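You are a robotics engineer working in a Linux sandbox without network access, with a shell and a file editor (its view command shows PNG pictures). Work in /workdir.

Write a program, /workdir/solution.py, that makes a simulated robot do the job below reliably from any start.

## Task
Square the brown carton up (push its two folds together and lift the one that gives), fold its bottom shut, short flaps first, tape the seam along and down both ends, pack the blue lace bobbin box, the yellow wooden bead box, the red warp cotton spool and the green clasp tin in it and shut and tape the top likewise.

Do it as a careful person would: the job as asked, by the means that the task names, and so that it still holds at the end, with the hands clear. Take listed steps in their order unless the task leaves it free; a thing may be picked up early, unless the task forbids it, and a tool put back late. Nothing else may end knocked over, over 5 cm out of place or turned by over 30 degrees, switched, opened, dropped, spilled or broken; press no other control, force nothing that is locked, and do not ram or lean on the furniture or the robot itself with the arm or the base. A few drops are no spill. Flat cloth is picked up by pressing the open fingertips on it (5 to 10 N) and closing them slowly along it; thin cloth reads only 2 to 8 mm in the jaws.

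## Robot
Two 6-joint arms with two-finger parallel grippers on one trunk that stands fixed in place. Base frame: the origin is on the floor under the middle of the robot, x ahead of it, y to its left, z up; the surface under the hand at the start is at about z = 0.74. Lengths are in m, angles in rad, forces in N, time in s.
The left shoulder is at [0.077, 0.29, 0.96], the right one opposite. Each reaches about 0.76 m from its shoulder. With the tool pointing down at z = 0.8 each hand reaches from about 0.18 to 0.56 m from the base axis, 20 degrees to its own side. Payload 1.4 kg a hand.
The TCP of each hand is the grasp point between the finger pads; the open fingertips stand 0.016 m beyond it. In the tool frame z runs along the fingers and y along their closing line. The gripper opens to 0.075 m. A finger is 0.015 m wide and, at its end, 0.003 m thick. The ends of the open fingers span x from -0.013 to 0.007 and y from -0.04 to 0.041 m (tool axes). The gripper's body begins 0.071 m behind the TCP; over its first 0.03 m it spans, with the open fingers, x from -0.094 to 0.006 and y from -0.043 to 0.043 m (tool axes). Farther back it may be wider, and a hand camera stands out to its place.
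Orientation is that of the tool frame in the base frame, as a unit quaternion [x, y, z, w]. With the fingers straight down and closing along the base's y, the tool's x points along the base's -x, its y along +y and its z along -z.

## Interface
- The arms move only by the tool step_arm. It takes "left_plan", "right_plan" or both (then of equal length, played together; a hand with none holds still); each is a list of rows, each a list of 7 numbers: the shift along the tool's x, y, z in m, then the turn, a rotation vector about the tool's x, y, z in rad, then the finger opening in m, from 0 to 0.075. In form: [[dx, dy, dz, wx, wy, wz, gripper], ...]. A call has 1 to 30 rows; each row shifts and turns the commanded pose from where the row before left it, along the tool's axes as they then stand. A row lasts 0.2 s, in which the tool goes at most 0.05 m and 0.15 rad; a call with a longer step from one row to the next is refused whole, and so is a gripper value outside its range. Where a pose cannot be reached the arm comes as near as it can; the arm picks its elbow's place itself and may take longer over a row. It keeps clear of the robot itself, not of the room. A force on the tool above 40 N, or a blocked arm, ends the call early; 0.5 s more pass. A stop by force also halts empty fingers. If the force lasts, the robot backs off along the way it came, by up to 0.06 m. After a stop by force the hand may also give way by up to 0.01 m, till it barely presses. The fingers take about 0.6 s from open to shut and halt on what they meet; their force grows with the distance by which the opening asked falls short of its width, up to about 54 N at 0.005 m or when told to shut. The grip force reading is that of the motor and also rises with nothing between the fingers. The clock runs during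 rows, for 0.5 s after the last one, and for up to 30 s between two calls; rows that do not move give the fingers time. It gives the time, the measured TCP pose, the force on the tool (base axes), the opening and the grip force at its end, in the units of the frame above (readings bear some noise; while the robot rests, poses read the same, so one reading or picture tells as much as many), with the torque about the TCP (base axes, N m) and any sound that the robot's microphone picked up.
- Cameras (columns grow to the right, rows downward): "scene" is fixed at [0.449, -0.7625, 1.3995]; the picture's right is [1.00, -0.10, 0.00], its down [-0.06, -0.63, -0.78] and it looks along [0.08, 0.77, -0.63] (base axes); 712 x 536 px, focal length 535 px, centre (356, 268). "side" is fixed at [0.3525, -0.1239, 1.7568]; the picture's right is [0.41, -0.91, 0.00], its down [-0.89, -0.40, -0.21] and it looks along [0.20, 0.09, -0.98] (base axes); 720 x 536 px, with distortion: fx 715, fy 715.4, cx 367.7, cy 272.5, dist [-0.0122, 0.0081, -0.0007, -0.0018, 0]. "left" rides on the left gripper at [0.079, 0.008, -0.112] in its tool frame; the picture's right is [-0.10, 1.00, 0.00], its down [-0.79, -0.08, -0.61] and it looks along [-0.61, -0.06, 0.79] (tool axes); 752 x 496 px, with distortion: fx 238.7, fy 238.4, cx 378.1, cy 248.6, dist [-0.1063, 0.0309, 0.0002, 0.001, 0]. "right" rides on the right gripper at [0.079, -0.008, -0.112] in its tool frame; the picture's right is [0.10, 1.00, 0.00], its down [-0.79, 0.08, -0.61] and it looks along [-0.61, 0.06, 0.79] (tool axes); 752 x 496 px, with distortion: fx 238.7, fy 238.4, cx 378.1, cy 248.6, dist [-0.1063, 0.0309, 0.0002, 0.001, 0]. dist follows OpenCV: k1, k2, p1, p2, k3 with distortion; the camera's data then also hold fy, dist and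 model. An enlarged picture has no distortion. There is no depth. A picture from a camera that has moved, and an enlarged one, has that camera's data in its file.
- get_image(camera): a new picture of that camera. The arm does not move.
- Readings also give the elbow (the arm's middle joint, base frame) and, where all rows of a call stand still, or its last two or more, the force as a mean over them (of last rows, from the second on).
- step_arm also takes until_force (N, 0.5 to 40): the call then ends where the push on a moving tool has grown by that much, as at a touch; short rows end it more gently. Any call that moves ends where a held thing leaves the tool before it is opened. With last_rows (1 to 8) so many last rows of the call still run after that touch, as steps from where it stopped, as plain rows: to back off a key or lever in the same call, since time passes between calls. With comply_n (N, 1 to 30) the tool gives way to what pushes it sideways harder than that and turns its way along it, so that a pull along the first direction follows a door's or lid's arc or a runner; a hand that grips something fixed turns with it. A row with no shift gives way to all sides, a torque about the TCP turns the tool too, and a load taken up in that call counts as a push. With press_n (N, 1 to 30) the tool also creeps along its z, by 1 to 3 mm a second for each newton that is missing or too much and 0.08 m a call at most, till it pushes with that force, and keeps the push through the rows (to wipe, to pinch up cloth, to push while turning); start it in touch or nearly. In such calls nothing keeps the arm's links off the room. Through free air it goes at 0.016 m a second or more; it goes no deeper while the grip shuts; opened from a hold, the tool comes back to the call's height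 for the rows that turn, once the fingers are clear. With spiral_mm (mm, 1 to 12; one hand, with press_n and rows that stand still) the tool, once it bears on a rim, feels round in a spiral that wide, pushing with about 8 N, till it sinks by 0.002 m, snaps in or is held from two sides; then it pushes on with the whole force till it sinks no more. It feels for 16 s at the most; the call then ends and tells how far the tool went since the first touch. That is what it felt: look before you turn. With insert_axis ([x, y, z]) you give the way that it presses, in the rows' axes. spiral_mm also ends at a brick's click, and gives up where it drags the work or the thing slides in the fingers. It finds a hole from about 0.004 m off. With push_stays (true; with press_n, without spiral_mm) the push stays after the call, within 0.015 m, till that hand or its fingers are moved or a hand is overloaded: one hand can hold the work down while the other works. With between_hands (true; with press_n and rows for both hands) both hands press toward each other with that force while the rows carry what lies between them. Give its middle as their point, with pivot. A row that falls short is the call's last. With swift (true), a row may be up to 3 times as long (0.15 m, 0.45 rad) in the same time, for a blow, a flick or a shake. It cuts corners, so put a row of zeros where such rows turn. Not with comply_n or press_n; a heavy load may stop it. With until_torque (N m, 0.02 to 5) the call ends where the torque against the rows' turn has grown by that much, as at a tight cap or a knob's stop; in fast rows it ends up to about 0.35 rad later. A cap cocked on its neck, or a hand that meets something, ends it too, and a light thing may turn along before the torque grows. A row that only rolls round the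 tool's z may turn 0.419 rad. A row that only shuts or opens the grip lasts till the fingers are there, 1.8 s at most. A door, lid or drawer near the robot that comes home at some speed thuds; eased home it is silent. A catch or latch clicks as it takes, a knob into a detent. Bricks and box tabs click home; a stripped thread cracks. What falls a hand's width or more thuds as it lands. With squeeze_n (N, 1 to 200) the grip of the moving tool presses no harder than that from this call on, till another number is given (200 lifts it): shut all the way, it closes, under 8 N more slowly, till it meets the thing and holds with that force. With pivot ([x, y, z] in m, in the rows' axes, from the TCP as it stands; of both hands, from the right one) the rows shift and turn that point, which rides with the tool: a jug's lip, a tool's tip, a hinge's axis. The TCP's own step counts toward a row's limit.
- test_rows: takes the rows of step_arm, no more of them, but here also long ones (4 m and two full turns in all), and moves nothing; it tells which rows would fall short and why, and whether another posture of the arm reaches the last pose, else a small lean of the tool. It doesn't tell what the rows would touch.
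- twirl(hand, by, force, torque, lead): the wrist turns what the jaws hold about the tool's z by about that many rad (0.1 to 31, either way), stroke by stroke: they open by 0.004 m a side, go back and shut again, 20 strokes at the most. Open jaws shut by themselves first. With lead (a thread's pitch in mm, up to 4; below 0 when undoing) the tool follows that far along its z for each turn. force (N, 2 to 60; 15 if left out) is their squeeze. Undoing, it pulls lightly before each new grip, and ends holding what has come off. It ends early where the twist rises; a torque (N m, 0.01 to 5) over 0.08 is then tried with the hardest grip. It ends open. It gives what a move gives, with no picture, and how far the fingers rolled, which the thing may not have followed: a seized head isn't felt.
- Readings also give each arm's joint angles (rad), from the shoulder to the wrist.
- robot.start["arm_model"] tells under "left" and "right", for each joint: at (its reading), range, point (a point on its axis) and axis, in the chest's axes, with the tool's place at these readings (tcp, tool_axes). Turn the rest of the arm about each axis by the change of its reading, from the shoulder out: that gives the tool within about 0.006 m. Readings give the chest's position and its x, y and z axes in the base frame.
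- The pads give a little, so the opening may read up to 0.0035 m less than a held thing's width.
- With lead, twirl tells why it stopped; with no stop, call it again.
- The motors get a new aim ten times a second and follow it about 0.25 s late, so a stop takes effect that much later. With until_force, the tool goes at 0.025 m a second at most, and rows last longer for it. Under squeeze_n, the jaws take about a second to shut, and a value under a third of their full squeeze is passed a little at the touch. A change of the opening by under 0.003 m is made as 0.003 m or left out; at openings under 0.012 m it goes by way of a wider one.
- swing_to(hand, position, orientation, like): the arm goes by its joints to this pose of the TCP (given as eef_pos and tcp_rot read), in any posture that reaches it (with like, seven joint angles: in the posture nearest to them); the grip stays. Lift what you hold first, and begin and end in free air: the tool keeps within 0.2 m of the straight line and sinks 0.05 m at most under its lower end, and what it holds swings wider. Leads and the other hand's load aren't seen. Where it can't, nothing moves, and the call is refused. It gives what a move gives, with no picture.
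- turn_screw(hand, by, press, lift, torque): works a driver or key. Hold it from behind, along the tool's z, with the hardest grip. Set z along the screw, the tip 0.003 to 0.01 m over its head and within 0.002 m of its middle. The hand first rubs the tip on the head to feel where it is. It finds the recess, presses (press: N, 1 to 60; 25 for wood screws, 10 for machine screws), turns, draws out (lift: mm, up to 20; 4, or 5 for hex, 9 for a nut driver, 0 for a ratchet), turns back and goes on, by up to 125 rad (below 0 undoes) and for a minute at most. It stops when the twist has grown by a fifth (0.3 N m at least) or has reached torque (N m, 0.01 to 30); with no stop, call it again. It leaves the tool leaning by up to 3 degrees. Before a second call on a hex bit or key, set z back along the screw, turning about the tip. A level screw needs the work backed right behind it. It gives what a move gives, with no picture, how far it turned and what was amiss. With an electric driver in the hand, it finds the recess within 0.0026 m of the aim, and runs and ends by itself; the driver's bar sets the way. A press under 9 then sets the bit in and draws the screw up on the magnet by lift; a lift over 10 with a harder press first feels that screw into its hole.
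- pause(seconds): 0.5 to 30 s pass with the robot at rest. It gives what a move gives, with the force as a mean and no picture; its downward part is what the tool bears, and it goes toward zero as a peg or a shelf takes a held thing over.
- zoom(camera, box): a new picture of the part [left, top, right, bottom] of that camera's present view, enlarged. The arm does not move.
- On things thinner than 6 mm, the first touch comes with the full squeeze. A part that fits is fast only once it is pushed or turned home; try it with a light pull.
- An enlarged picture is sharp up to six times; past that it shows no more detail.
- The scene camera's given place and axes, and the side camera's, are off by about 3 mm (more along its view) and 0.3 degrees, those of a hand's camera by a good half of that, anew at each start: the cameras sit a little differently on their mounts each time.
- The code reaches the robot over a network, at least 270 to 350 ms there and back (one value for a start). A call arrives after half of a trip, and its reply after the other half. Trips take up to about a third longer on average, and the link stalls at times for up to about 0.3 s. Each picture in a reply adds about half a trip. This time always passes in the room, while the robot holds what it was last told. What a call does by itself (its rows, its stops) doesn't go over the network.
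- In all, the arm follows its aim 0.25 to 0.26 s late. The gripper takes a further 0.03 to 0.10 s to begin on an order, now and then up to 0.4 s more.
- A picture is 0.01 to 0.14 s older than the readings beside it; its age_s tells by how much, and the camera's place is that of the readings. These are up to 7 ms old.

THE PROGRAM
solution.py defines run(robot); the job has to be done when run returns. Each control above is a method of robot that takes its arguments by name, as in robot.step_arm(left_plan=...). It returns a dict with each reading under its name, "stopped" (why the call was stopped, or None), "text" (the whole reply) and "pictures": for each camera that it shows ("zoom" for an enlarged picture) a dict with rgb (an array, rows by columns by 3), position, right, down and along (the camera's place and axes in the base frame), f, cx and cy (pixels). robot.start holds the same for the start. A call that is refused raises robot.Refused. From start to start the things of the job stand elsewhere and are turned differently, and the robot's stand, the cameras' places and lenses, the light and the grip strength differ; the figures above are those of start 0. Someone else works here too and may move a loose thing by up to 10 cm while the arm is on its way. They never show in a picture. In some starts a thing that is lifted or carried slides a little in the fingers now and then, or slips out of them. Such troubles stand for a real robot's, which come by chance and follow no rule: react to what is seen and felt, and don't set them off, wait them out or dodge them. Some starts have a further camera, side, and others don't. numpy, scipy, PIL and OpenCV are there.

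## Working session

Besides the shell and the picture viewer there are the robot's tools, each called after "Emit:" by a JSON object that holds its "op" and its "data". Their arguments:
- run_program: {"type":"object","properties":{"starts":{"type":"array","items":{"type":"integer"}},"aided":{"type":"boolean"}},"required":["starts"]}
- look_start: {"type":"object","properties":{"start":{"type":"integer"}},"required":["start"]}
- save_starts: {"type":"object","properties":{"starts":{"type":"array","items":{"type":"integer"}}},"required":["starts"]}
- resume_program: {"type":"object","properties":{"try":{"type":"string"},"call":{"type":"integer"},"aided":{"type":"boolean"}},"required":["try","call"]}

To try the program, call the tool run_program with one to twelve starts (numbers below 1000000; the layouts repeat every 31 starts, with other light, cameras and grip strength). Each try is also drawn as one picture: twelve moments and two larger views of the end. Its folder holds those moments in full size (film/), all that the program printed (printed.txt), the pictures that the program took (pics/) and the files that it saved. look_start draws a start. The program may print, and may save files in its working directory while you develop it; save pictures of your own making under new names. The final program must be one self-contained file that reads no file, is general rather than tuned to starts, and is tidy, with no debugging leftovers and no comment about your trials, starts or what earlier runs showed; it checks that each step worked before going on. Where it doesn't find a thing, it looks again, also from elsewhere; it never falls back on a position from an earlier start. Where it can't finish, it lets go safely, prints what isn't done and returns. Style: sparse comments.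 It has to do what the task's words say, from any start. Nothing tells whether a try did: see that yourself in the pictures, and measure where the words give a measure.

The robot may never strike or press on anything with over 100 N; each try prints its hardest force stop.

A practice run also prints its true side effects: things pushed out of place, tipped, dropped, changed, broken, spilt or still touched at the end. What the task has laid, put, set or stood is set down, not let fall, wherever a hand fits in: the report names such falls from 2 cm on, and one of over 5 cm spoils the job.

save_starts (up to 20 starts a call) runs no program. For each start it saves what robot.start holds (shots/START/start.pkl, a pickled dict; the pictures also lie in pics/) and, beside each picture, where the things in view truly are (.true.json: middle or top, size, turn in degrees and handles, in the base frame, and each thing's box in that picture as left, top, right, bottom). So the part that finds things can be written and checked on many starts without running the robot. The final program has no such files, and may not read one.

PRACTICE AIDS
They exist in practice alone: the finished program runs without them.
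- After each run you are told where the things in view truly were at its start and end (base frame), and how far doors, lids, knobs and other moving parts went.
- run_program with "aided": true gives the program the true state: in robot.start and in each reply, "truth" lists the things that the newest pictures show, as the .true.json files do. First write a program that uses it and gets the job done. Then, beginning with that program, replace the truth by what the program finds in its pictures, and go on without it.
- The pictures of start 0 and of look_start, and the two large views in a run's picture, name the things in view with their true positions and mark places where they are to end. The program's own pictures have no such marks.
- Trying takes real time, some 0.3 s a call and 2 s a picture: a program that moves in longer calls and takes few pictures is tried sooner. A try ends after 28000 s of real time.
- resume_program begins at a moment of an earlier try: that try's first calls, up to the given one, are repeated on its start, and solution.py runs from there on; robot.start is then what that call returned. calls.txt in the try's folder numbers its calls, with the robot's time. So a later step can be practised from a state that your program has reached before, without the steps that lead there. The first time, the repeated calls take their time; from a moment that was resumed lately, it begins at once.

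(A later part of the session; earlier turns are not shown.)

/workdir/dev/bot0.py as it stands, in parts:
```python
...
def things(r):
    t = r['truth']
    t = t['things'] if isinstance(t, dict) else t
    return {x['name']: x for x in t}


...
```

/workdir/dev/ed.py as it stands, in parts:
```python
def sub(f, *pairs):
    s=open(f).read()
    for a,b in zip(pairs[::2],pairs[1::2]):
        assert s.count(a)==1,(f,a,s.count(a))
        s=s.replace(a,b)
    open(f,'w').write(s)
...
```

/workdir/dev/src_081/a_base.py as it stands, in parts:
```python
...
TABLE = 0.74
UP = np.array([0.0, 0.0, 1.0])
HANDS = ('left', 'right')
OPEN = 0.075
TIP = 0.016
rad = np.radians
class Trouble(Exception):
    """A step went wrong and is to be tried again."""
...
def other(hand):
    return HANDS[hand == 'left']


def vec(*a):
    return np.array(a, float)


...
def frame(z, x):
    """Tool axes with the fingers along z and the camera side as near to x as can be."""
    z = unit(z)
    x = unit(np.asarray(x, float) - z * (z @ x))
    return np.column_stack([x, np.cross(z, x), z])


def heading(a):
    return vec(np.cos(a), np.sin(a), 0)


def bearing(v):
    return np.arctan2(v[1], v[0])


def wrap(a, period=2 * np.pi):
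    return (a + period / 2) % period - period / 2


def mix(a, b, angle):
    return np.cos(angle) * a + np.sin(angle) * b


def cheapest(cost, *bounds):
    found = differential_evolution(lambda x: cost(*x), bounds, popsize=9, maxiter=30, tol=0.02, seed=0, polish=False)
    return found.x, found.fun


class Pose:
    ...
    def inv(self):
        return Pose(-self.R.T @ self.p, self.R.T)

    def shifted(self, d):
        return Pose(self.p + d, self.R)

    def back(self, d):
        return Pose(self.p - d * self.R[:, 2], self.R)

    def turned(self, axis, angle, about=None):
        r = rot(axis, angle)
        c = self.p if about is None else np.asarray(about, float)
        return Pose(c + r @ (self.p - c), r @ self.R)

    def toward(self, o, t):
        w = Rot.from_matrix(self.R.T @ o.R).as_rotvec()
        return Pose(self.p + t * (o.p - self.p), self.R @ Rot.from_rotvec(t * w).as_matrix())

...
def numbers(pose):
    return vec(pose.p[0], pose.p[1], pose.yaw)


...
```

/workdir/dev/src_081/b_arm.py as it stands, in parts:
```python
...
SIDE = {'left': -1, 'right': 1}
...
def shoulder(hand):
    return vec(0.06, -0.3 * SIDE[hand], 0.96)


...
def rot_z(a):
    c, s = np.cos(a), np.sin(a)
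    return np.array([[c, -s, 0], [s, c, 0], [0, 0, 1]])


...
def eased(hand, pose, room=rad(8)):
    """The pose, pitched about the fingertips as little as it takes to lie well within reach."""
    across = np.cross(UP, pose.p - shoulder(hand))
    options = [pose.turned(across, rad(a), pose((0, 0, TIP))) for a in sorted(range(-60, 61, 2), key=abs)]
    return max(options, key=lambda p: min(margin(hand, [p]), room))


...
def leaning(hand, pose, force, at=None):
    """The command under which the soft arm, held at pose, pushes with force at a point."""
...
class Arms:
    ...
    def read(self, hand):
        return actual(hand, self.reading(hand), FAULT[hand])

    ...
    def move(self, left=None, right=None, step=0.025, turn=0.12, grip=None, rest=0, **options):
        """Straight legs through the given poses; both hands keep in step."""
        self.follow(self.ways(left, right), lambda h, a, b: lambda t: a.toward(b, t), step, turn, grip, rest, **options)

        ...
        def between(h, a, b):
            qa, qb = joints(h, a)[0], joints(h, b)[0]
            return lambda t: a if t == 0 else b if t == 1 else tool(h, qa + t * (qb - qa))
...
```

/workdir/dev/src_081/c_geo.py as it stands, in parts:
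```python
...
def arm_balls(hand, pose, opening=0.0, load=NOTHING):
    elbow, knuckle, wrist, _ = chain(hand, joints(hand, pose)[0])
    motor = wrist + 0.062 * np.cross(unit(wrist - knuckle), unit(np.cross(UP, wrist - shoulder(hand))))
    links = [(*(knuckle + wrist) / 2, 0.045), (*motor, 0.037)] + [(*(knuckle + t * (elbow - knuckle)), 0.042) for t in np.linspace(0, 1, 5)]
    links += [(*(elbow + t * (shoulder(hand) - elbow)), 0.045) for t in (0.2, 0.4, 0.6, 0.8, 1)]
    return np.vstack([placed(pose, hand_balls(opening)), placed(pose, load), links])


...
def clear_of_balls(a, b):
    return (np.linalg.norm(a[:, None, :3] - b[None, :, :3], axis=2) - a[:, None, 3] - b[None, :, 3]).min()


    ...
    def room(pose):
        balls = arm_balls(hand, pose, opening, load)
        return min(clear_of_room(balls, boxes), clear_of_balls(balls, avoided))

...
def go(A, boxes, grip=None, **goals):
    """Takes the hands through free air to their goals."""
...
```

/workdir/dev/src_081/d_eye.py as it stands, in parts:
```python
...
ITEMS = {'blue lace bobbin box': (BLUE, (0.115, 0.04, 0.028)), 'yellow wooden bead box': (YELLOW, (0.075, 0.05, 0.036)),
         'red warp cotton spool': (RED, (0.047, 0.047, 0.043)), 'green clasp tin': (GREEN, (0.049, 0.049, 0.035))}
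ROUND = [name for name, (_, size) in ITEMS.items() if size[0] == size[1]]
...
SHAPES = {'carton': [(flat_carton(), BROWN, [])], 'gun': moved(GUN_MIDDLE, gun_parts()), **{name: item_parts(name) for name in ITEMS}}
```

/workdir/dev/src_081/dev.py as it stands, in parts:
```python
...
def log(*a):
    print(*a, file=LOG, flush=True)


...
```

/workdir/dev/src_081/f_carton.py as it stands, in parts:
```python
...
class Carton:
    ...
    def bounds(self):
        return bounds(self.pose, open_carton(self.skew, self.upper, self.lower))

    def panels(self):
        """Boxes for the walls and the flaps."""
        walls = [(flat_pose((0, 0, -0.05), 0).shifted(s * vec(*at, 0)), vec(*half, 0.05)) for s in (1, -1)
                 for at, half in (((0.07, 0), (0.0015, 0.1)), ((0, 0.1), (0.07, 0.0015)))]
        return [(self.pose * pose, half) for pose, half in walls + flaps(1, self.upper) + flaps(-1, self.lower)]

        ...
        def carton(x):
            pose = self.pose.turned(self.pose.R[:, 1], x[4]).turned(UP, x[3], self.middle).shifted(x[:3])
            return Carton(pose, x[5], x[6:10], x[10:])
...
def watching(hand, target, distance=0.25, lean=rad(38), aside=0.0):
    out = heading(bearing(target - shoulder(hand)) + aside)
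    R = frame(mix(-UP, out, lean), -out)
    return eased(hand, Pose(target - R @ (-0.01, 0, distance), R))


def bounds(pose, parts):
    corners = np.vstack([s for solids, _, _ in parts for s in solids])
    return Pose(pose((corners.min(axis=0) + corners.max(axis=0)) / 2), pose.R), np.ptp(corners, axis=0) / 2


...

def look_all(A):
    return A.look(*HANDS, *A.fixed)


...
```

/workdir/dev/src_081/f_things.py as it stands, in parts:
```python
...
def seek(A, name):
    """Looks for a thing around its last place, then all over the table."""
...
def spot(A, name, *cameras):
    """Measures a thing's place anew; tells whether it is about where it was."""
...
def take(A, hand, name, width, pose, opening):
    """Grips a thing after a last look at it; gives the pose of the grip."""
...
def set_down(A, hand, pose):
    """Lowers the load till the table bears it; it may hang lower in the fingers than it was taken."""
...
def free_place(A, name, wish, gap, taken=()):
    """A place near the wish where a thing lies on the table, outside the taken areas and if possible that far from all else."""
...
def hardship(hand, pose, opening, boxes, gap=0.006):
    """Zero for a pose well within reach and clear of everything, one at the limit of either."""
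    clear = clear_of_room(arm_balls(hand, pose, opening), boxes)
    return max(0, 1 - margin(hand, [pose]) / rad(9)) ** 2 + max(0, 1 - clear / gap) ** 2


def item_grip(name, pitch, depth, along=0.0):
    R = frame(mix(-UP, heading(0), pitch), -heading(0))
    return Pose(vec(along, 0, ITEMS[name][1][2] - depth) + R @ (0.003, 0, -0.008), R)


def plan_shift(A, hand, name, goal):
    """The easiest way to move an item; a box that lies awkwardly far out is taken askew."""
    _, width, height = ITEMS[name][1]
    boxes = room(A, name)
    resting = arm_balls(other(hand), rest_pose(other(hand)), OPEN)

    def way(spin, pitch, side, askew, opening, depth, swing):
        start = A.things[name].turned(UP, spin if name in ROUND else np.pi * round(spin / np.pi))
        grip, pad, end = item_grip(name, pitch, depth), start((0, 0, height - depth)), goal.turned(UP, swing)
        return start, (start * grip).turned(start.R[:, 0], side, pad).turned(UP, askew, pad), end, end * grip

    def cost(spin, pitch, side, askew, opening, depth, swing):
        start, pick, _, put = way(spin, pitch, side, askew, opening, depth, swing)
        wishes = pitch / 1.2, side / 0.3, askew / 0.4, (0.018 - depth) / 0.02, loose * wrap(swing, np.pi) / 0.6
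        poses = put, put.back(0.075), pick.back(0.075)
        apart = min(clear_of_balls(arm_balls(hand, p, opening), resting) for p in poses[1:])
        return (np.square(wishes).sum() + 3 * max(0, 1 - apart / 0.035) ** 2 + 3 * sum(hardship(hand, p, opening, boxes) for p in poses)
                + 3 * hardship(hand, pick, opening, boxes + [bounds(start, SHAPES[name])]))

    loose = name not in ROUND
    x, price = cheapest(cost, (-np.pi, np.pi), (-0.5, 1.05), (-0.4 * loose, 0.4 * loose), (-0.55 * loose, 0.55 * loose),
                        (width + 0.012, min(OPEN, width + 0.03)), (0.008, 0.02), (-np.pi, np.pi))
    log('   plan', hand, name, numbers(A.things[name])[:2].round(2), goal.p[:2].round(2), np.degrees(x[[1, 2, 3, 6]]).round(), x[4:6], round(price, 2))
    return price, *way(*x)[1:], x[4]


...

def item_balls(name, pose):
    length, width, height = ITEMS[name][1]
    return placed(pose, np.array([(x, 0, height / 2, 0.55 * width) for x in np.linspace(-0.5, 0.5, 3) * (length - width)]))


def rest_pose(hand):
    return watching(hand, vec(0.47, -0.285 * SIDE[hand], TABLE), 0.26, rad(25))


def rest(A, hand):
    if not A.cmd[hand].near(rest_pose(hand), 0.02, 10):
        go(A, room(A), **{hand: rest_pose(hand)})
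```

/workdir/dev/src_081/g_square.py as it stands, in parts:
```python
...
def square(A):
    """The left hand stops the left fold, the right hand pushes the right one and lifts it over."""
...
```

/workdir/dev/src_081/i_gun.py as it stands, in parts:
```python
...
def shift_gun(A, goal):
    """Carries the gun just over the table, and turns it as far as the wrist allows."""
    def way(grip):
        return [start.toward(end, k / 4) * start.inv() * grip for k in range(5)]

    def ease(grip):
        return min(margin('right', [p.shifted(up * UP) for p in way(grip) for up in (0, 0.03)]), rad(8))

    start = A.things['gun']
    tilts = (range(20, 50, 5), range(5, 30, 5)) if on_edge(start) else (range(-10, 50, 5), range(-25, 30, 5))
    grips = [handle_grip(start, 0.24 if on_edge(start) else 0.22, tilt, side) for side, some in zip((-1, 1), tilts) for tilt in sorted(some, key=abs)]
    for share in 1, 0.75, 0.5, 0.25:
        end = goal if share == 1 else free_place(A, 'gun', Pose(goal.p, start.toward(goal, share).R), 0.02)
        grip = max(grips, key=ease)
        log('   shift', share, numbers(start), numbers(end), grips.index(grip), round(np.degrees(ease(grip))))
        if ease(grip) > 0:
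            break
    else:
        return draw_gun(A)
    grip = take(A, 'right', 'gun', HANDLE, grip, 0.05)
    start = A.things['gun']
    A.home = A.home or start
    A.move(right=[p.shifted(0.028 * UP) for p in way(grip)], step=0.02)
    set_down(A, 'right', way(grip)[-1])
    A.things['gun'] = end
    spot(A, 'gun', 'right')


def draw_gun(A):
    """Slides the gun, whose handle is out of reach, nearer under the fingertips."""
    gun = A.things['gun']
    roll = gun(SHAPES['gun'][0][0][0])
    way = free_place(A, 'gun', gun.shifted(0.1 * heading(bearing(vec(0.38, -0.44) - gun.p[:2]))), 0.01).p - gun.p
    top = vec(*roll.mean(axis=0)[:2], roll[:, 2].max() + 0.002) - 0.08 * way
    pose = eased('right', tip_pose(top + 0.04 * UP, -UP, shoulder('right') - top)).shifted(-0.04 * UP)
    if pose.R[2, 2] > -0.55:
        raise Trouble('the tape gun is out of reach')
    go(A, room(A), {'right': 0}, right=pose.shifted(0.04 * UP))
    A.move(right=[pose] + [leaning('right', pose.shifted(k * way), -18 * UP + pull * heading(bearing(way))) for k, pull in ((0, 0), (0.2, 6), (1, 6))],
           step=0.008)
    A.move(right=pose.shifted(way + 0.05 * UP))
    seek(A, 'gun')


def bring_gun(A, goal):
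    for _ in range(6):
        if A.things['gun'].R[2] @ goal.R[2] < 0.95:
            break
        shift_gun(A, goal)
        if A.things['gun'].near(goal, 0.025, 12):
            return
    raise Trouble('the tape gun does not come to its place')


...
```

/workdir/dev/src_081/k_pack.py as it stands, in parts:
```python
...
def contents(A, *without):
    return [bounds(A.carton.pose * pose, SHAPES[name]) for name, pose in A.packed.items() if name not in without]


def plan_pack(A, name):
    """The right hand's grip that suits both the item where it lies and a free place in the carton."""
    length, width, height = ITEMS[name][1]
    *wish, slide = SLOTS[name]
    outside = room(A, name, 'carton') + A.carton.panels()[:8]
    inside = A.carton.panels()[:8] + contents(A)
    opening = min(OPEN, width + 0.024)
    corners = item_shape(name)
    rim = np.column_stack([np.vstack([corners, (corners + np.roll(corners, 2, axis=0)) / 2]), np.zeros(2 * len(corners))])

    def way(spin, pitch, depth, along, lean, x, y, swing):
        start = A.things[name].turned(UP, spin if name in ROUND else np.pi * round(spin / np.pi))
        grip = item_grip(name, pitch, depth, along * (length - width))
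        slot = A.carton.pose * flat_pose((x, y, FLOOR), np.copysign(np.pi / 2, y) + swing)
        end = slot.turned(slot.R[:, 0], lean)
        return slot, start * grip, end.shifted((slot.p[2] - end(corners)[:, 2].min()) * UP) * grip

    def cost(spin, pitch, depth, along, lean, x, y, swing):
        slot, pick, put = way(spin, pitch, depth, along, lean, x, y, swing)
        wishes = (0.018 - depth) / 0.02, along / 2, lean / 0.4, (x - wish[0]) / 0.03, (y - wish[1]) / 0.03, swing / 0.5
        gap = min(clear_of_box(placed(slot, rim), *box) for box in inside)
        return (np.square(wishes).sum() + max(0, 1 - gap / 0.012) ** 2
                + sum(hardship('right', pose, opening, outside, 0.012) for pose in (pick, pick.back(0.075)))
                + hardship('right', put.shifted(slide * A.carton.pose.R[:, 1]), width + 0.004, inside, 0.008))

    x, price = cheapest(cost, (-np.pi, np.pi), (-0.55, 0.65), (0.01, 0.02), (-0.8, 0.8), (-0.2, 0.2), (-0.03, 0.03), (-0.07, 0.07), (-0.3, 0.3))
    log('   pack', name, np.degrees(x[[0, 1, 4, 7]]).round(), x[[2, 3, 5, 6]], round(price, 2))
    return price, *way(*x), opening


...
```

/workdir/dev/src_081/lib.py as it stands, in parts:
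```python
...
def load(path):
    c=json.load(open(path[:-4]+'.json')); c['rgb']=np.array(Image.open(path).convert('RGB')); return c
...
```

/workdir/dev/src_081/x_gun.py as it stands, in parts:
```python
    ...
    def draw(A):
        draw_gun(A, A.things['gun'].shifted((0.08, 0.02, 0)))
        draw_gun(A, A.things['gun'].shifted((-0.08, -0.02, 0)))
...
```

```bash
cd /workdir/runs; for s in 100 101 102 103 104 105 107 108 109 110 111; do echo "== $s: $(grep -E 'taped' 081_start$s/log.txt | tr -s ' ' | tr '\n' ';') $(grep -c '   packed' 081_start$s/log.txt)"; done; echo; grep -nE "STEP 9|STEP 1 " 081_start106/log.txt; awk '/STEP 9/{f=1} f' 081_start106/log.txt | grep -vE "spots|PIC|carton \[|TRUE" | cut -c1-200 | head -90
```

```text
== 100:  taped [0.2108 0.2062 0.1288]; taped [0.2087 0.2218 0.1295]; 4
== 101:  taped [0.2085 0.2189 0.1851]; taped [0.2073 0.2004 0.1397]; 4
== 102:  taped [0.2125 0.2297 0.157 ]; taped [ 0.0006 -0.0068 0.1364]; taped [0.2143 0.207 0.1221]; 4
== 103:  taped [0.2074 0.2308 0.1559]; taped [0.201 0.2123 0.1427]; 4
== 104:  taped [0.2077 0.2073 0.1604]; taped [0.2128 0.1898 0.1358]; 4
== 105:  taped [0.2064 0.2295 0.1652]; taped [0.2112 0.1897 0.1337]; 4
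== 107:  taped [0.2103 0.2012 0.1881]; taped [0.2149 0.2077 0.1391]; 4
== 108:  taped [0.2136 0.2013 0.1653]; taped [0.2119 0.1964 0.1562]; 4
== 109:  taped [0.2098 0.2256 0.1539]; taped [0.2043 0.1872 0.1058]; 4
== 110:  taped [0.2012 0.2209 0.1511]; taped [0.2026 0.2089 0.1298]; 4
== 111:  taped [0.2089 0.2142 0.1445]; taped [0.2062 0.2174 0.1181]; 4

40:==== STEP 1 make room t 50.5
324:==== STEP 9 pack the blue lace bobbin box t 484.5
==== STEP 9 pack the blue lace bobbin box t 484.5
#264 t486 l [379 19 973] e[1 2 -2|1 1 0] F[3 -2 1] o74.5 
#264 t486 r [301 -254 985] e[3 -1 -1|-0 -0 0] F[2 -1 2] o75.0 
   plan left blue lace bobbin box [0.74 0.24] [0.4  0.06] [ 54. -11. -10.  -3.] [0.0553 0.008 ] 3.02
   plan right blue lace bobbin box [0.74 0.24] [0.4  0.06] [ 57. -23.  14.  -2.] [0.0693 0.0085] 334.06
#269 t500 r [352 -292 972] e[1 -3 0|-0 -0 0] F[-2 -1 -0] o75.0 
#270 t504 l [683 211 809] e[2 2 3|0 0 -0] F[-4 1 1] o55.5 
   spot blue lace bobbin box [0.744  0.2387 0.7569] [0.7463 0.2384 0.7617] 0.58 42 None
#272 t506 l [715 222 785] e[2 -0 3|-0 -0 0] F[-8 2 2] o55.5 
#273 t507 l [745 224 781] e[7 -10 20|-3 -2 -2] F[-6 -2 15] o55.5 
#274 t512 l [747 225 781] e[9 -9 21|-3 -2 -2] F[-7 2 20] o0.0 
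!!SETBACK pack the fingers missed the blue lace bobbin box
#275 t514 l [749 225 785] e[2 0 4|-0 -0 -0] F[-7 2 2] o8.0 
#276 t515 l [703 212 837] e[0 3 -3|0 0 -0] F[8 -2 -2] o8.0 
#278 t517 r [352 -295 972] e[0 -2 -0|0 0 -0] F[-2 1 -2] o75.0 
#279 t519 r [330 -296 1046] e[4 0 0|-0 -0 0] F[1 0 0] o75.0 
#281 t524 l [378 18 973] e[0 0 -2|-0 -0 1] F[1 -0 -0] o75.0 
#281 t524 r [298 -253 985] e[-1 0 -1|-0 0 -0] F[2 -1 2] o75.0 
   plan left blue lace bobbin box [0.75 0.24] [0.4  0.06] [ 53. -12. -13.  -1.] [0.0561 0.008 ] 3.14
   plan right blue lace bobbin box [0.75 0.24] [0.4  0.06] [ 57.  23. -31.   3.] [0.0673 0.008 ] 348.42
#286 t539 r [353 -290 971] e[1 -1 -0|-0 -0 0] F[-4 1 -2] o75.0 
#287 t543 l [679 210 807] e[-4 -2 1|0 0 -0] F[-7 2 1] o56.0 
   spot blue lace bobbin box [0.7463 0.2384 0.7617] [0.7631 0.2283 0.792 ] 0.56 40 None
!!SETBACK pack the blue lace bobbin box has moved
#289 t545 l [676 209 806] e[-3 -1 -1|0 0 0] F[5 -2 -1] o64.0 
#290 t546 l [630 191 860] e[-0 -0 -1|-0 -0 -0] F[6 -2 -1] o64.0 
#292 t548 r [353 -291 971] e[-0 0 -1|0 -0 0] F[1 1 1] o75.0 
#293 t550 r [329 -289 1044] e[2 3 -0|-0 -0 0] F[-2 -0 -2] o75.0 
#295 t555 l [381 17 974] e[3 -1 -1|-0 -0 1] F[4 -3 2] o75.0 
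#295 t555 r [299 -253 987] e[-0 -0 1|0 0 -0] F[2 0 2] o75.0 
   plan left blue lace bobbin box [0.76 0.23] [0.4  0.06] [ 54.  -9. -27.   2.] [0.0686 0.008 ] 5.79
   plan right blue lace bobbin box [0.76 0.23] [0.4  0.06] [ 58. -23.   3.  -9.] [0.0619 0.0082] 377.82
#300 t568 r [352 -289 971] e[1 1 -1|0 -0 1] F[-4 0 -2] o75.0 
#301 t572 l [695 212 806] e[-0 -1 -0|0 0 -0] F[-3 0 2] o69.0 
   spot blue lace bobbin box [0.7631 0.2283 0.792 ] [0.7653 0.2283 0.7988] 0.57 46 None
#303 t574 l [729 219 785] e[-1 -1 2|-0 -0 -0] F[-8 1 3] o69.0 
#304 t576 l [772 218 794] e[15 -9 34|-3 -5 -1] F[-7 -0 22] o69.0 
#305 t581 l [773 217 794] e[15 -9 33|-3 -4 -1] F[-1 -1 23] o0.0 
!!SETBACK pack the fingers missed the blue lace bobbin box
#306 t582 l [774 215 799] e[1 -2 5|-0 -1 -0] F[-10 2 5] o8.0 
#307 t584 l [719 209 844] e[-3 1 -4|0 1 -0] F[6 -1 -2] o8.0 
#309 t586 r [352 -289 970] e[-0 0 -1|-0 0 0] F[-1 -0 1] o75.0 
#310 t588 r [328 -289 1041] e[1 0 -4|-0 -0 0] F[1 0 -1] o75.0 
#312 t593 l [380 17 974] e[2 -1 -1|-0 -0 0] F[4 -2 -0] o75.0 
#312 t593 r [297 -254 985] e[-1 -1 -1|-0 0 -1] F[1 -0 2] o75.0 
   plan left blue lace bobbin box [0.77 0.23] [0.4  0.06] [ 54.  -9. -27.  -0.] [0.0689 0.0081] 6.62
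   plan right blue lace bobbin box [0.77 0.23] [0.4  0.06] [ 59. -23.   2.  -0.] [0.0532 0.0082] 387.22
#317 t606 r [352 -289 970] e[1 0 -1|0 -0 1] F[-2 1 -2] o75.0 
#318 t610 l [694 211 806] e[-4 -2 1|0 0 -0] F[-6 1 2] o69.0 
   spot blue lace bobbin box [0.7653 0.2283 0.7988] [0.7671 0.2271 0.8049] 0.29 23 None
#320 t612 l [620 243 992] e[1 -0 2|0 0 1] F[-4 0 -3] o69.0 
   find blue lace bobbin box [ 0.764   0.2284 -2.3493] 1 0.78 106
!!SETBACK pack the blue lace bobbin box has moved
#325 t616 l [620 243 996] e[1 0 4|-0 -0 -0] F[-4 1 -1] o75.0 
#326 t618 l [585 248 1060] e[3 1 -2|0 0 0] F[-0 -0 -2] o75.0 
#328 t620 r [352 -289 970] e[0 1 0|0 -0 0] F[-1 -0 0] o75.0 
#329 t621 r [328 -289 1045] e[1 1 1|-0 0 0] F[-1 0 -3] o75.0 
#331 t625 l [374 15 973] e[-4 -3 -2|1 0 0] F[4 -3 1] o75.0 
#331 t625 r [298 -254 987] e[-1 -0 1|-0 0 -0] F[2 0 2] o75.0 
   plan left blue lace bobbin box [0.76 0.23] [0.4  0.06] [ 54. -10. -25.   2.] [0.0666 0.0081] 6.16
   plan right blue lace bobbin box [0.76 0.23] [0.4  0.06] [ 59. -23.   4. -18.] [0.0565 0.0082] 382.18
#336 t642 r [352 -289 971] e[1 1 -0|-0 -0 1] F[-4 1 -2] o75.0 
#337 t646 l [693 214 802] e[-4 2 -3|-0 0 -0] F[-7 2 2] o67.0 
   spot blue lace bobbin box [ 0.764   0.2284 -2.3493] [ 0.768   0.2272 -2.3344] 0.27 21 None
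#339 t648 l [620 244 986] e[2 0 -4|0 -0 0] F[9 -2 2] o67.0 
   find blue lace bobbin box [ 0.7642  0.2283 -2.3495] 1 0.78 105
!!SETBACK pack the blue lace bobbin box has moved
#344 t652 l [620 244 985] e[-0 0 -1|-0 0 -0] F[-5 1 -2] o75.0 
#345 t654 l [584 247 1051] e[0 -1 -2|0 0 -0] F[3 -0 -0] o75.0 
#347 t656 r [353 -289 971] e[0 -0 -0|0 0 0] F[-2 0 -2] o75.0 
#348 t658 r [327 -291 1043] e[-0 -0 -3|-0 -0 -0] F[0 0 -0] o75.0 
#350 t662 l [377 23 974] e[-1 5 -1|0 0 0] F[0 0 0] o75.0 
#350 t662 r [298 -255 985] e[-1 -2 -1|-0 1 -0] F[2 0 3] o75.0 
   plan left blue lace bobbin box [0.76 0.23] [0.4  0.06] [ 54. -13. -22.  -1.] [0.0618 0.0081] 6.52
   plan right blue lace bobbin box [0.76 0.23] [0.4  0.06] [ 59. -22.   2. -18.] [0.0627 0.0083] 383.88
#355 t678 r [352 -289 972] e[0 1 0|-0 -0 0] F[-3 0 -2] o75.0 
#356 t682 l [696 210 806] e[-1 -0 1|0 0 -0] F[-7 2 2] o62.0 
   spot blue lace bobbin box [ 0.7642  0.2283 -2.3495] [ 0.7683  0.2282 -2.3329] 0.25 19 None
#358 t684 l [620 243 986] e[1 0 -4|-0 0 0] F[-3 -0 -2] o62.0 
   find blue lace bobbin box [0.7637 0.2282 0.7986] 1 0.76 102
!!SETBACK pack the blue lace bobbin box has moved
#363 t688 l [618 243 984] e[-2 0 -3|0 0 0] F[6 -1 2] o70.0 
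#364 t690 l [583 247 1049] e[1 0 -2|-0 -0 0] F[-2 0 -2] o70.0 
#366 t692 r [352 -288 972] e[0 0 -0|0 0 0] F[-0 1 0] o75.0 
#367 t694 r [327 -287 1047] e[1 2 1|0 -0 0] F[0 -1 -1] o75.0 
#369 t698 l [375 20 973] e[-3 2 -2|0 0 0] F[3 -2 1] o75.0 
#369 t698 r [298 -253 985] e[-1 -0 -1|0 0 -1] F[2 -0 1] o75.0 
   plan left blue lace bobbin box [0.76 0.23] [0.4  0.06] [ 54. -11. -25.   3.] [0.065 0.008] 6.18
   plan right blue lace bobbin box [0.76 0.23] [0.4  0.06] [ 59. -23.   3. -21.] [0.0609 0.0082] 380.12
#374 t713 r [350 -288 970] e[-2 2 -2|0 -0 1] F[-2 -0 -1] o75.0 
```

```bash
cd /workdir/runs; grep -h "   plan " 07[35]_start*/log.txt 081_start*/log.txt >/dev/null; python3 - <<'E'
import glob,re
for f in sorted(glob.glob('/workdir/runs/07[0-5]_start*/log.txt')+glob.glob('/workdir/runs/081_start*/log.txt')):
    L=[l for l in open(f) if l.startswith('   plan ')]
    out=[]
    for a,b in zip(L[::2],L[1::2]):
        pa,pb=float(a.split()[-1]),float(b.split()[-1])
        l=a if pa-0.2<pb+0.2 else b
        if min(pa,pb)>1.2: out.append(re.sub(r'\s+',' ',l.strip())[5:])
    if out: print(f.split('/')[3], len(out), ' | '.join(out[:3]))
E
grep -nE -B12 -A3 "SETBACK" 081_start104/log.txt | grep -vE "spots|PIC|TRUE" | cut -c1-190 | head -70
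```

```text
070_start3 6 left yellow wooden bead box [ 57. -19. -24. -5.] [0.0749 0.0083] 3.98 | left yellow wooden bead box [ 56. -20. -25. 0.] [0.0749 0.0083] 4.27 | left yellow wooden bead box [ 57. -18. -20. -1.] [0.0734 0.008 ] 3.56
070_start4 1 left blue lace bobbin box [43. 6. 21. -5.] [0.0647 0.0087] 2.61
071_start12 1 left blue lace bobbin box [ 53. -6. -24. 7.] [0.0669 0.008 ] 2.39
071_start13 5 left blue lace bobbin box [ 54. -11. -10. 1.] [0.0544 0.0081] 3.71 | left blue lace bobbin box [ 54. -11. -10. 1.] [0.0544 0.0081] 3.71 | left blue lace bobbin box [ 54. -14. -12. 1.] [0.0544 0.008 ] 3.75
071_start3 1 left yellow wooden bead box [ 55. -20. -27. -0.] [0.0747 0.0086] 4.41
071_start4 1 left blue lace bobbin box [47. 8. 16. -2.] [0.062 0.0082] 2.21
072_start17 7 right red warp cotton spool [ 3. 0. 0. 147.] [0.075 0.0158] 13.07 | right red warp cotton spool [ 3. 0. 0. 135.] [0.0748 0.018 ] 12.28 | right red warp cotton spool [7. 0. 0. 7.] [0.0748 0.0188] 11.16
073_start35 1 left blue lace bobbin box [47. 8. 16. 5.] [0.0604 0.0082] 1.91
075_start31 4 right yellow wooden bead box [ 0.37 -0.02] [0.4 0.06] [ 44. 9. -30. 6.] [0.0745 0.0192] 42.57 | right yellow wooden bead box [ 0.38 -0.02] [0.4 0.06] [ 44. 3. -31. -2.] [0.0744 0.0126] 16.76 | left yellow wooden bead box [ 0.39 -0.01] [0.4 0.06] [ 41. -14. -4. 7.] [0.0624 0.0123] 1.95
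081_start100 1 left yellow wooden bead box [0.61 0.13] [0.4 0.06] [-1. 19. -6. -0.] [0.0701 0.0118] 1.36
081_start105 1 right blue lace bobbin box [0.64 0.04] [0.42 0.13] [49. -7. -6. 1.] [0.056 0.008] 1.22
081_start106 12 left blue lace bobbin box [0.74 0.24] [0.4 0.06] [ 54. -11. -10. -3.] [0.0553 0.008 ] 3.02 | left blue lace bobbin box [0.75 0.24] [0.4 0.06] [ 53. -12. -13. -1.] [0.0561 0.008 ] 3.14 | left blue lace bobbin box [0.76 0.23] [0.4 0.06] [ 54. -9. -27. 2.] [0.0686 0.008 ] 5.79
081_start109 1 left blue lace bobbin box [ 0.46 -0.01] [0.44 0.06] [ 51. -23. -31. -10.] [0.0523 0.0107] 28.23
78-#53 t132 l [464 325 830] e[-3 0 0|0 -0 0] F[-6 -0 0] o48.2 
79-#54 t133 l [466 325 787] e[-1 0 2|0 -0 0] F[-0 0 1] o48.2 
80-#55 t135 l [467 325 776] e[-0 0 2|0 -0 0] F[1 0 0] o48.2 
81-#56 t136 l [467 325 766] e[-0 0 2|0 -0 0] F[-1 0 1] o48.2 
82-#57 t138 l [466 325 765] e[-1 -0 1|0 -0 0] F[1 1 1] o63.2 
83-#58 t140 l [466 325 838] e[-1 0 -2|0 0 0] F[0 -1 -2] o63.2 
84-   spot green clasp tin [0.47   0.325  0.0435] [0.4693 0.3248 0.0435] 0.61 62 None
85-#60 t142 r [352 -290 970] e[1 -1 -1|0 0 0] F[1 0 0] o49.8 
86-== MARK s1 call 60
87-==== STEP 2 square the carton up t 141.5
88-#61 t145 l [322 74 918] e[-1 2 -2|0 0 1] F[4 -1 0] o75.0 ["right hand out of reach, approached as far as the arm can: row 12 (row 12: the arm would meet the robot's body"]
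89-#61 t145 r [259 -230 936] e[7 -4 5|-0 1 -3] F[0 -0 0] o74.8 
90:!!SETBACK open_up it found no way there; nothing moved
91-#62 t146 l [321 74 918] e[-0 0 -0|0 0 -0] F[3 -2 0] o75.0 
92-#63 t148 l [309 115 978] e[0 -2 -0|0 -0 -0] F[0 -1 -2] o75.0 
93-#65 t150 r [259 -230 936] e[0 0 -0|0 0 0] F[1 -0 0] o74.8 
94-#66 t152 r [230 -250 1003] e[1 -0 -1|-0 -0 0] F[-0 2 -2] o74.8 
95-#68 t155 l [322 73 921] e[-1 0 1|-0 -0 -0] F[-0 1 2] o75.0 ["right hand out of reach, approached as far as the arm can: row 3 (row 3: the arm would meet the robot's body; "]
96-#68 t155 r [250 -230 946] e[-2 -4 16|-0 1 -1] F[1 0 2] o74.8 
97:!!SETBACK open_up it found no way there; nothing moved
98-#69 t156 l [322 73 920] e[-0 0 -0|0 0 0] F[0 1 1] o75.0 
99-#70 t158 l [311 117 978] e[2 1 -3|1 0 0] F[0 -2 -3] o75.0 
100-#72 t160 r [250 -230 946] e[0 0 -0|-0 0 -0] F[0 1 1] o74.8 
--
492-==== STEP 12 pack the green clasp tin t 829.9
493-#438 t834 l [375 27 976] e[1 3 1|0 0 0] F[1 -1 1] o75.0 
494-#438 t834 r [297 -248 985] e[1 1 -1|0 -0 -0] F[0 -0 1] o74.8 
495-   carton [ 0.4437 -0.1789  0.1505] [  9.   0.   3.  -4.  -1. -48. -46.  87.  87.  95.  95.] 0.71
496-   plan left green clasp tin [0.47 0.32] [0.4  0.06] [-0.  0.  0. 41.] [0.067 0.018] 0.0
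497-   plan right green clasp tin [0.47 0.32] [0.4  0.06] [ 57.   0.   0. -17.] [0.0705 0.008 ] 30.61
498-#443 t845 r [353 -289 970] e[2 1 -2|0 -0 0] F[-2 -1 -2] o74.8 
499-#444 t849 l [468 324 842] e[1 1 2|-0 -0 -0] F[-6 -1 -1] o67.0 
500-   spot green clasp tin [0.4693 0.3248 0.0435] [0.4685 0.3247 0.0435] 0.64 65 None
501-#446 t851 l [468 323 803] e[2 1 3|-0 0 -0] F[-4 1 1] o67.0 
502-#447 t853 l [467 322 767] e[2 -1 4|-0 -0 -0] F[-2 1 2] o67.0 
503-#448 t857 l [466 322 765] e[1 -1 1|-0 0 -0] F[-2 1 -0] o0.0 
504:!!SETBACK pack the fingers missed the green clasp tin
505-#449 t858 l [468 322 766] e[2 0 2|0 -0 0] F[-3 0 1] o8.0 
506-#450 t860 l [469 322 844] e[1 -0 -3|-0 0 -0] F[1 0 -1] o8.0 
507-#452 t863 r [354 -288 969] e[0 1 -1|0 0 0] F[-1 0 0] o74.8 
508-#453 t864 r [330 -289 1042] e[2 0 -1|0 -0 0] F[0 0 -2] o74.8 
509-#455 t870 l [375 26 975] e[0 2 -0|1 0 1] F[3 -2 1] o74.9 
510-#455 t870 r [297 -249 985] e[-1 -0 -1|-0 0 -0] F[2 -1 2] o74.8 
511-   carton [ 0.4438 -0.1787  0.1516] [  9.   0.   3.  -3.  -1. -48. -46.  87.  87.  95.  95.] 0.71
512-   plan left green clasp tin [0.47 0.32] [0.4  0.06] [-0.  0.  0. 41.] [0.067 0.018] 0.0
513-   plan right green clasp tin [0.47 0.32] [0.4  0.06] [ 57.   0.   0. -19.] [0.0658 0.008 ] 30.13
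514-#460 t880 r [351 -289 970] e[0 -0 -1|0 -0 0] F[-3 0 -2] o74.8 
515-#461 t884 l [465 322 842] e[-1 -1 2|-0 -0 -0] F[-3 -1 0] o66.9 
516-   spot green clasp tin [0.4685 0.3247 0.0435] [0.4685 0.3247 0.0435] 0.0 0 None
517-#463 t888 l [323 316 991] e[-0 1 -0|-0 1 0] F[2 1 2] o66.9 
519-   find green clasp tin [0.5634 0.3521 0.6259] 1 0.58 61
520:!!SETBACK pack the green clasp tin has moved
521-#468 t892 l [323 316 991] e[-0 -0 0|-0 -0 0] F[-2 -0 -2] o74.9 
522-#469 t894 l [288 315 1061] e[-0 1 -0|0 -0 0] F[0 -1 -2] o74.9 
523-#471 t896 r [351 -289 970] e[-0 0 -1|-0 0 0] F[-1 0 0] o74.8 
```

```bash
cd /workdir/src; grep -n -A8 "^ITEMS" d_eye.py; grep -n "^ROUND" d_eye.py; cd ../runs; awk '/STEP 9/{f=1} f' 081_start109/log.txt | grep -vE "spots|PIC|carton \[|TRUE" | cut -c1-170 | head -48; grep "MARK" 081_start109/log.txt | sed -n 9,11p;  grep -E "MARK|SETBACK" 075_start31/log.txt | sed -n 9,20p
```

```text
247:ITEMS = {'blue lace bobbin box': (BLUE, (0.115, 0.04, 0.028)), 'yellow wooden bead box': (YELLOW, (0.075, 0.05, 0.036)),
248-         'red warp cotton spool': (RED, (0.047, 0.047, 0.043)), 'green clasp tin': (GREEN, (0.049, 0.049, 0.035))}
249-ROUND = [name for name, (_, size) in ITEMS.items() if size[0] == size[1]]
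250-GUN_MIDDLE = flat_pose((0.1415, -0.0505, 0.029), 0)
251-
252-
253-def item_shape(name):
254-    length, width, height = ITEMS[name][1]
255-    if name not in ROUND:
249:ROUND = [name for name, (_, size) in ITEMS.items() if size[0] == size[1]]
==== STEP 9 pack the blue lace bobbin box t 483.7
#273 t485 l [375 15 975] e[-1 1 0|0 0 0] F[1 -1 -0] o74.9 
#273 t485 r [295 -254 986] e[1 2 -0|0 0 0] F[2 0 0] o74.9 
   plan left blue lace bobbin box [0.46 0.17] [0.44 0.06] [ 0.  0. -0. -0.] [0.0608 0.015 ] 0.02
   plan right blue lace bobbin box [0.46 0.17] [0.44 0.06] [34.  0. -0. -0.] [0.0602 0.0114] 0.36
#278 t500 r [353 -288 971] e[1 1 -1|0 -1 0] F[-3 0 -2] o74.9 
#279 t505 l [455 167 836] e[1 -0 -0|-0 -0 -0] F[-5 1 -0] o60.8 
   spot blue lace bobbin box [0.456  0.1693 0.8658] [0.4554 0.1702 0.868 ] 0.89 85 None
#281 t506 l [454 169 798] e[1 1 2|-0 0 -0] F[-0 -0 1] o60.8 
#282 t508 l [453 168 761] e[0 0 2|-0 0 -0] F[-0 1 1] o60.8 
#283 t511 l [452 168 761] e[-1 0 1|-0 0 -0] F[2 0 0] o39.4 
#284 t513 l [453 168 825] e[-1 0 -1|-0 0 -0] F[1 -1 -3] o39.4 
#285 t515 l [432 54 826] e[0 -1 -0|-0 -0 0] F[1 -0 0] o39.4 
#286 t516 l [431 55 781] e[-1 0 0|-0 -0 0] F[1 -1 0] o39.4 
#287 t517 l [431 55 771] e[-1 0 1|-0 -0 0] F[0 0 0] o39.4 
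#288 t519 l [432 55 761] e[-0 0 1|-0 -0 0] F[4 -2 3] o39.4 
#289 t520 l [432 55 761] e[-0 0 1|-0 0 0] F[-0 0 1] o60.5 
#290 t522 l [431 55 834] e[-1 0 -2|0 0 0] F[-0 -0 -2] o60.5 
   spot blue lace bobbin box [0.435  0.055  0.1374] [0.4346 0.0526 0.1419] 0.82 79 None
#292 t525 l [351 290 971] e[-0 1 -0|-0 1 0] F[2 -0 1] o60.5 
   pack blue lace bobbin box [-78.  13.  -7.  -2.] [0.0104 0.1179 0.0113 0.0203] 0.36
#293 t533 r [422 51 836] e[1 1 -2|0 -0 0] F[-1 -1 1] o64.0 
   spot blue lace bobbin box [0.4346 0.0526 0.1419] [0.4266 0.0315 0.1214] 0.2 18 None
#295 t538 r [353 -289 971] e[2 0 -0|-0 0 0] F[0 -1 -0] o64.0 
#296 t540 l [312 134 991] e[-1 1 1|-0 0 -0] F[0 -0 -1] o60.5 
   find blue lace bobbin box [ 0.4619 -0.0129  0.1129] 1 0.47 69
!!SETBACK pack the blue lace bobbin box has moved
#301 t544 l [312 135 993] e[0 0 1|-0 -0 0] F[2 -2 0] o68.3 
#302 t545 l [284 153 1061] e[0 -0 -1|-0 0 -0] F[1 1 -2] o68.3 
#304 t547 r [355 -289 971] e[1 1 -1|-0 0 0] F[-2 -1 -0] o72.2 
#305 t549 r [332 -288 1044] e[2 1 -1|0 -0 0] F[-2 0 -2] o72.2 
#307 t552 l [375 16 975] e[-0 1 -0|0 0 0] F[-0 -0 1] o74.9 
#307 t552 r [294 -257 986] e[-0 -1 0|-0 0 -0] F[2 -0 3] o74.9 
   plan left blue lace bobbin box [ 0.46 -0.01] [0.44 0.06] [ 51. -23. -31. -10.] [0.0523 0.0107] 28.23
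   plan right blue lace bobbin box [ 0.46 -0.01] [0.44 0.06] [ 52. -22. -29.   4.] [0.0522 0.0086] 28.37
#312 t570 r [351 -289 973] e[-0 0 1|-0 -0 1] F[-3 -1 -2] o74.9 
#313 t574 l [409 32 804] e[0 0 1|0 -0 -0] F[-0 1 3] o51.9 
   spot blue lace bobbin box [ 0.4619 -0.0129  0.1129] [ 0.4643 -0.0172  0.1253] 0.61 47 None
#315 t576 l [434 6 780] e[-2 1 0|0 0 -0] F[-1 0 2] o51.9 
#316 t577 l [461 -17 766] e[3 -4 6|-1 -1 -0] F[-3 2 5] o52.3 
#317 t579 l [462 -18 767] e[4 -4 7|-1 -1 -0] F[-0 1 3] o49.1 
#318 t581 l [439 24 769] e[7 -6 10|-2 -2 0] F[2 -2 0] o44.9 
#319 t583 l [436 26 766] e[4 -4 6|-1 -1 -0] F[-0 0 0] o52.3 
#320 t584 l [387 69 803] e[1 -1 -0|-0 -0 0] F[2 -2 -3] o51.9 
   spot blue lace bobbin box [0.4392 0.026  0.1253] [0.4574 0.0294 0.0806] 0.23 15 None
#322 t587 l [321 110 989] e[-0 -2 -2|-0 0 0] F[0 1 -2] o51.9 
   find blue lace bobbin box [0.4541 0.0137 2.8397] 1 0.6 92
   plan left blue lace bobbin box [0.45 0.01] [0.44 0.06] [48. -3. -6.  0.] [0.0547 0.0098] 0.82
== MARK s8 call 272
== MARK s9 call 366
== MARK s10 call 409
== MARK s8 call 288
== MARK s9 call 334
!!SETBACK pack the yellow wooden bead box has moved
!!SETBACK pack an arm was stopped: stopped in row 4 (right hand): the force on the tool passed its limit at 40 N (the readings are from after the stop); the commanded pose is now the measured one
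== MARK s10 call 451
== MARK s11 call 494
== MARK s12 call 536
!!SETBACK shut a long flap stays up
== MARK s13 call 626
== MARK s14 call 706
== MARK s15 call 719
```

```bash
cd /workdir/src; python3 - <<'E'
exec(open('/workdir/dev/ed.py').read())
sub('f_carton.py', """    R = frame(mix(-UP, out, lean), -out)
    return eased(hand, Pose(target - R @ (-0.01, 0, distance), R))
""", """    R = frame(mix(-UP, out, lean), -out)
    p = target - R @ (-0.01, 0, distance)
    return eased(hand, Pose(p + max(0, 0.235 - (p - shoulder(hand)) @ out) * out, R))
""", """def look_all(A):
""", """def close_room(A, name):
    \"\"\"The boxes around a thing, with the opened carton's walls and flaps one by one.\"\"\"
    return room(A, name, 'carton') + A.carton.panels()[:8] if A.carton else room(A, name)


def look_all(A):
""")
sub('k_pack.py', "    outside = room(A, name, 'carton') + A.carton.panels()[:8]\n    inside = A.carton.panels()[:8] + contents(A)\n",
    "    outside, inside = close_room(A, name), A.carton.panels()[:8] + contents(A)\n")
between('f_things.py', "def plan_shift(", "def item_balls(", '''def draw(A, name, ends, goal, force):
    """Slides a thing that cannot be gripped where it lies toward the goal, with the shut fingertips on its top between two ends."""
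    def touch(hand, lean, aside, spin, share):
        top = ends[0] + share * (ends[1] - ends[0]) - 0.08 * way
        out = heading(bearing(top - shoulder(hand)) + aside)
        R = frame(mix(-UP, out, lean), -out) @ rot_z(spin)
        pose = Pose(top - min((R @ (x, 0, TIP) for x in (-0.013, 0.007)), key=UP.dot), R)
        return pose.back(0.03).shifted(0.025 * UP), pose, pose.shifted(way), pose.shifted(way + 0.04 * UP)

    def plan(hand):
        def cost(lean, aside, spin, share):
            poses = touch(hand, lean, aside, spin, share)
            wishes = lean, aside / 3, spin / 3, share - 0.5
            return np.square(wishes).sum() + 3 * sum(hardship(hand, pose, 0, boxes, 0.01) for pose in poses) + crowding(hand, poses, 0)
        x, price = cheapest(cost, (0, 1.05), (-1.5, 1.5), (-1.6, 1.6), (0, 1))
        log('   draw', hand, name, way.round(3), np.degrees(x[:3]).round(), x[3], round(price, 2))
        return price, hand, touch(hand, *x)

    here, boxes = A.things[name], close_room(A, name)
    way = free_place(A, name, here.shifted(0.09 * heading(bearing(goal - here.p))), 0.01).p - here.p
    price, hand, (above, start, end, away) = min(map(plan, HANDS))
    if price > 12:
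        raise Trouble(f'the {name} is out of reach')
    rest(A, other(hand))
    go(A, room(A), {hand: 0}, **{hand: above})
    pushes = [leaning(hand, start.toward(end, t), force * (pull * heading(bearing(way)) - UP)) for t, pull in ((0, 0), (0.2, 0.33), (1, 0.33))]
    A.move(**{hand: [start] + pushes}, step=0.008)
    A.move(**{hand: [end, away]})
    seek(A, name)


def plan_shift(A, hand, name, goal):
    """The easiest way to move an item."""
    _, width, height = ITEMS[name][1]
    boxes, loose = close_room(A, name), name not in ROUND

    def way(spin, pitch, side, opening, depth, swing):
        start = A.things[name].turned(UP, spin if name in ROUND else np.pi * round(spin / np.pi))
        grip, end = item_grip(name, pitch, depth), goal.turned(UP, swing)
        return start, (start * grip).turned(start.R[:, 0], side, start((0, 0, height - depth))), end, end * grip

    def cost(spin, pitch, side, opening, depth, swing):
        start, pick, _, put = way(spin, pitch, side, opening, depth, swing)
        wishes = pitch / 1.2, side / 0.3, (0.018 - depth) / 0.02, loose * wrap(swing, np.pi) / 0.6
        poses = put, put.back(0.075), pick.back(0.075)
        return (np.square(wishes).sum() + crowding(hand, poses[1:], opening) + 3 * sum(hardship(hand, p, opening, boxes) for p in poses)
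                + 3 * hardship(hand, pick, opening, boxes + [bounds(start, SHAPES[name])]))

    x, price = cheapest(cost, (-np.pi, np.pi), (-0.5, 1.05), (-0.4 * loose, 0.4 * loose), (width + 0.012, min(OPEN, width + 0.03)),
                        (0.008, 0.02), (-np.pi, np.pi))
    log('   plan', hand, name, numbers(A.things[name])[:2].round(2), goal.p[:2].round(2), np.degrees(x[[1, 2, 5]]).round(), x[3:5], round(price, 2))
    return price, *way(*x)[1:], x[3]


def shift_item(A, name, goals):
    length, width, height = ITEMS[name][1]
    for bearable in 1.6, 1.6, 3, 8:
        plans = {h: plan_shift(A, h, name, goals[h]) for h in HANDS}
        hand = min(HANDS, key=lambda h: plans[h][0] + 0.2 * SIDE[h])
        price, pick, end, put, opening = plans[hand]
        if price < bearable:
            break
        draw(A, name, A.things[name]([(s * (length - width) / 2, 0, height) for s in (-1, 1)]), goals['left'].p, 8)
    else:
        raise Trouble(f'the {name} gives no hold')
    rest(A, other(hand))
    pick = take(A, hand, name, width, pick, opening)
    A.load[hand] = item_balls(name, put.inv() * end)
    A.move(**{hand: eased(hand, pick.shifted(0.065 * UP), rad(3))})
    go(A, room(A, name), **{hand: eased(hand, put.shifted(0.065 * UP), rad(3))})
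    set_down(A, hand, put)
    A.things[name] = end
    spot(A, name, hand)


''')
sub('f_things.py', """def item_grip(""", """def crowding(hand, poses, opening):
    \"\"\"The like for the distance from the other arm at rest.\"\"\"
    resting = arm_balls(other(hand), rest_pose(other(hand)), OPEN)
    return 3 * max(0, 1 - min(clear_of_balls(arm_balls(hand, p, opening), resting) for p in poses) / 0.035) ** 2


def item_grip(""")
between('i_gun.py', "def draw_gun(", "def bring_gun(", "")
sub('i_gun.py', "        return draw_gun(A)\n", """        roll = start(SHAPES['gun'][0][0][0])
        return draw(A, 'gun', [vec(*roll.mean(axis=0)[:2], roll[:, 2].max() + 0.002)] * 2, vec(0.38, -0.44, TABLE), 18)
""")
E
cat /workdir/dev/ed.py; sed -n '/^def shift_gun/,/^def topple/p' i_gun.py | sed -n 14,36p; grep -n "def rest_pose" -A3 f_things.py; python3 - <<'E'
import time,sys
sys.path.insert(0,'/workdir/src')
src=''.join(open('/workdir/src/'+f).read() for f in ['a_base.py','b_arm.py','c_geo.py','d_eye.py','e_find.py','f_carton.py','f_things.py'])
exec(src)
t=time.time()
for _ in range(20): rest_pose('left')
print((time.time()-t)/20)
for h in HANDS: print(rest_pose(h).p, watching(h, vec(0.44,-0.18,0.79), aside=rad(8)).p, watching(h, vec(0.36,-0.1,0.74), aside=rad(8)).p)
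E
```

```text
def sub(f, *pairs):
    s=open(f).read()
    for a,b in zip(pairs[::2],pairs[1::2]):
        assert s.count(a)==1,(f,a,s.count(a))
        s=s.replace(a,b)
    open(f,'w').write(s)
def between(f,a,b,new):
    s=open(f).read(); i=s.index(a); j=s.index(b,i) if b else len(s)
    open(f,'w').write(s[:i]+new+s[j:])
        grip = max(grips, key=ease)
        log('   shift', share, numbers(start), numbers(end), grips.index(grip), round(np.degrees(ease(grip))))
        if ease(grip) > 0:
            break
    else:
        roll = start(SHAPES['gun'][0][0][0])
        return draw(A, 'gun', [vec(*roll.mean(axis=0)[:2], roll[:, 2].max() + 0.002)] * 2, vec(0.38, -0.44, TABLE), 18)
    grip = take(A, 'right', 'gun', HANDLE, grip, 0.05)
    start = A.things['gun']
    A.home = A.home or start
    A.move(right=[p.shifted(0.028 * UP) for p in way(grip)], step=0.02)
    set_down(A, 'right', way(grip)[-1])
    A.things['gun'] = end
    spot(A, 'gun', 'right')


def bring_gun(A, goal):
    for _ in range(6):
        if A.things['gun'].R[2] @ goal.R[2] < 0.95:
            break
        shift_gun(A, goal)
        if A.things['gun'].near(goal, 0.025, 12):
            return
187:def rest_pose(hand):
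188-    return watching(hand, vec(0.47, -0.285 * SIDE[hand], TABLE), 0.26, rad(25))
189-
190-
0.004214751720428467
[0.3511357  0.28934869 0.97141384] [ 0.32289561 -0.0683562   0.98084607] [0.2458534  0.01466617 0.93084607]
[ 0.3511357  -0.28934869  0.97141384] [ 0.29596089 -0.24878205  0.98084607] [ 0.26886155 -0.18117306  0.93084607]
```

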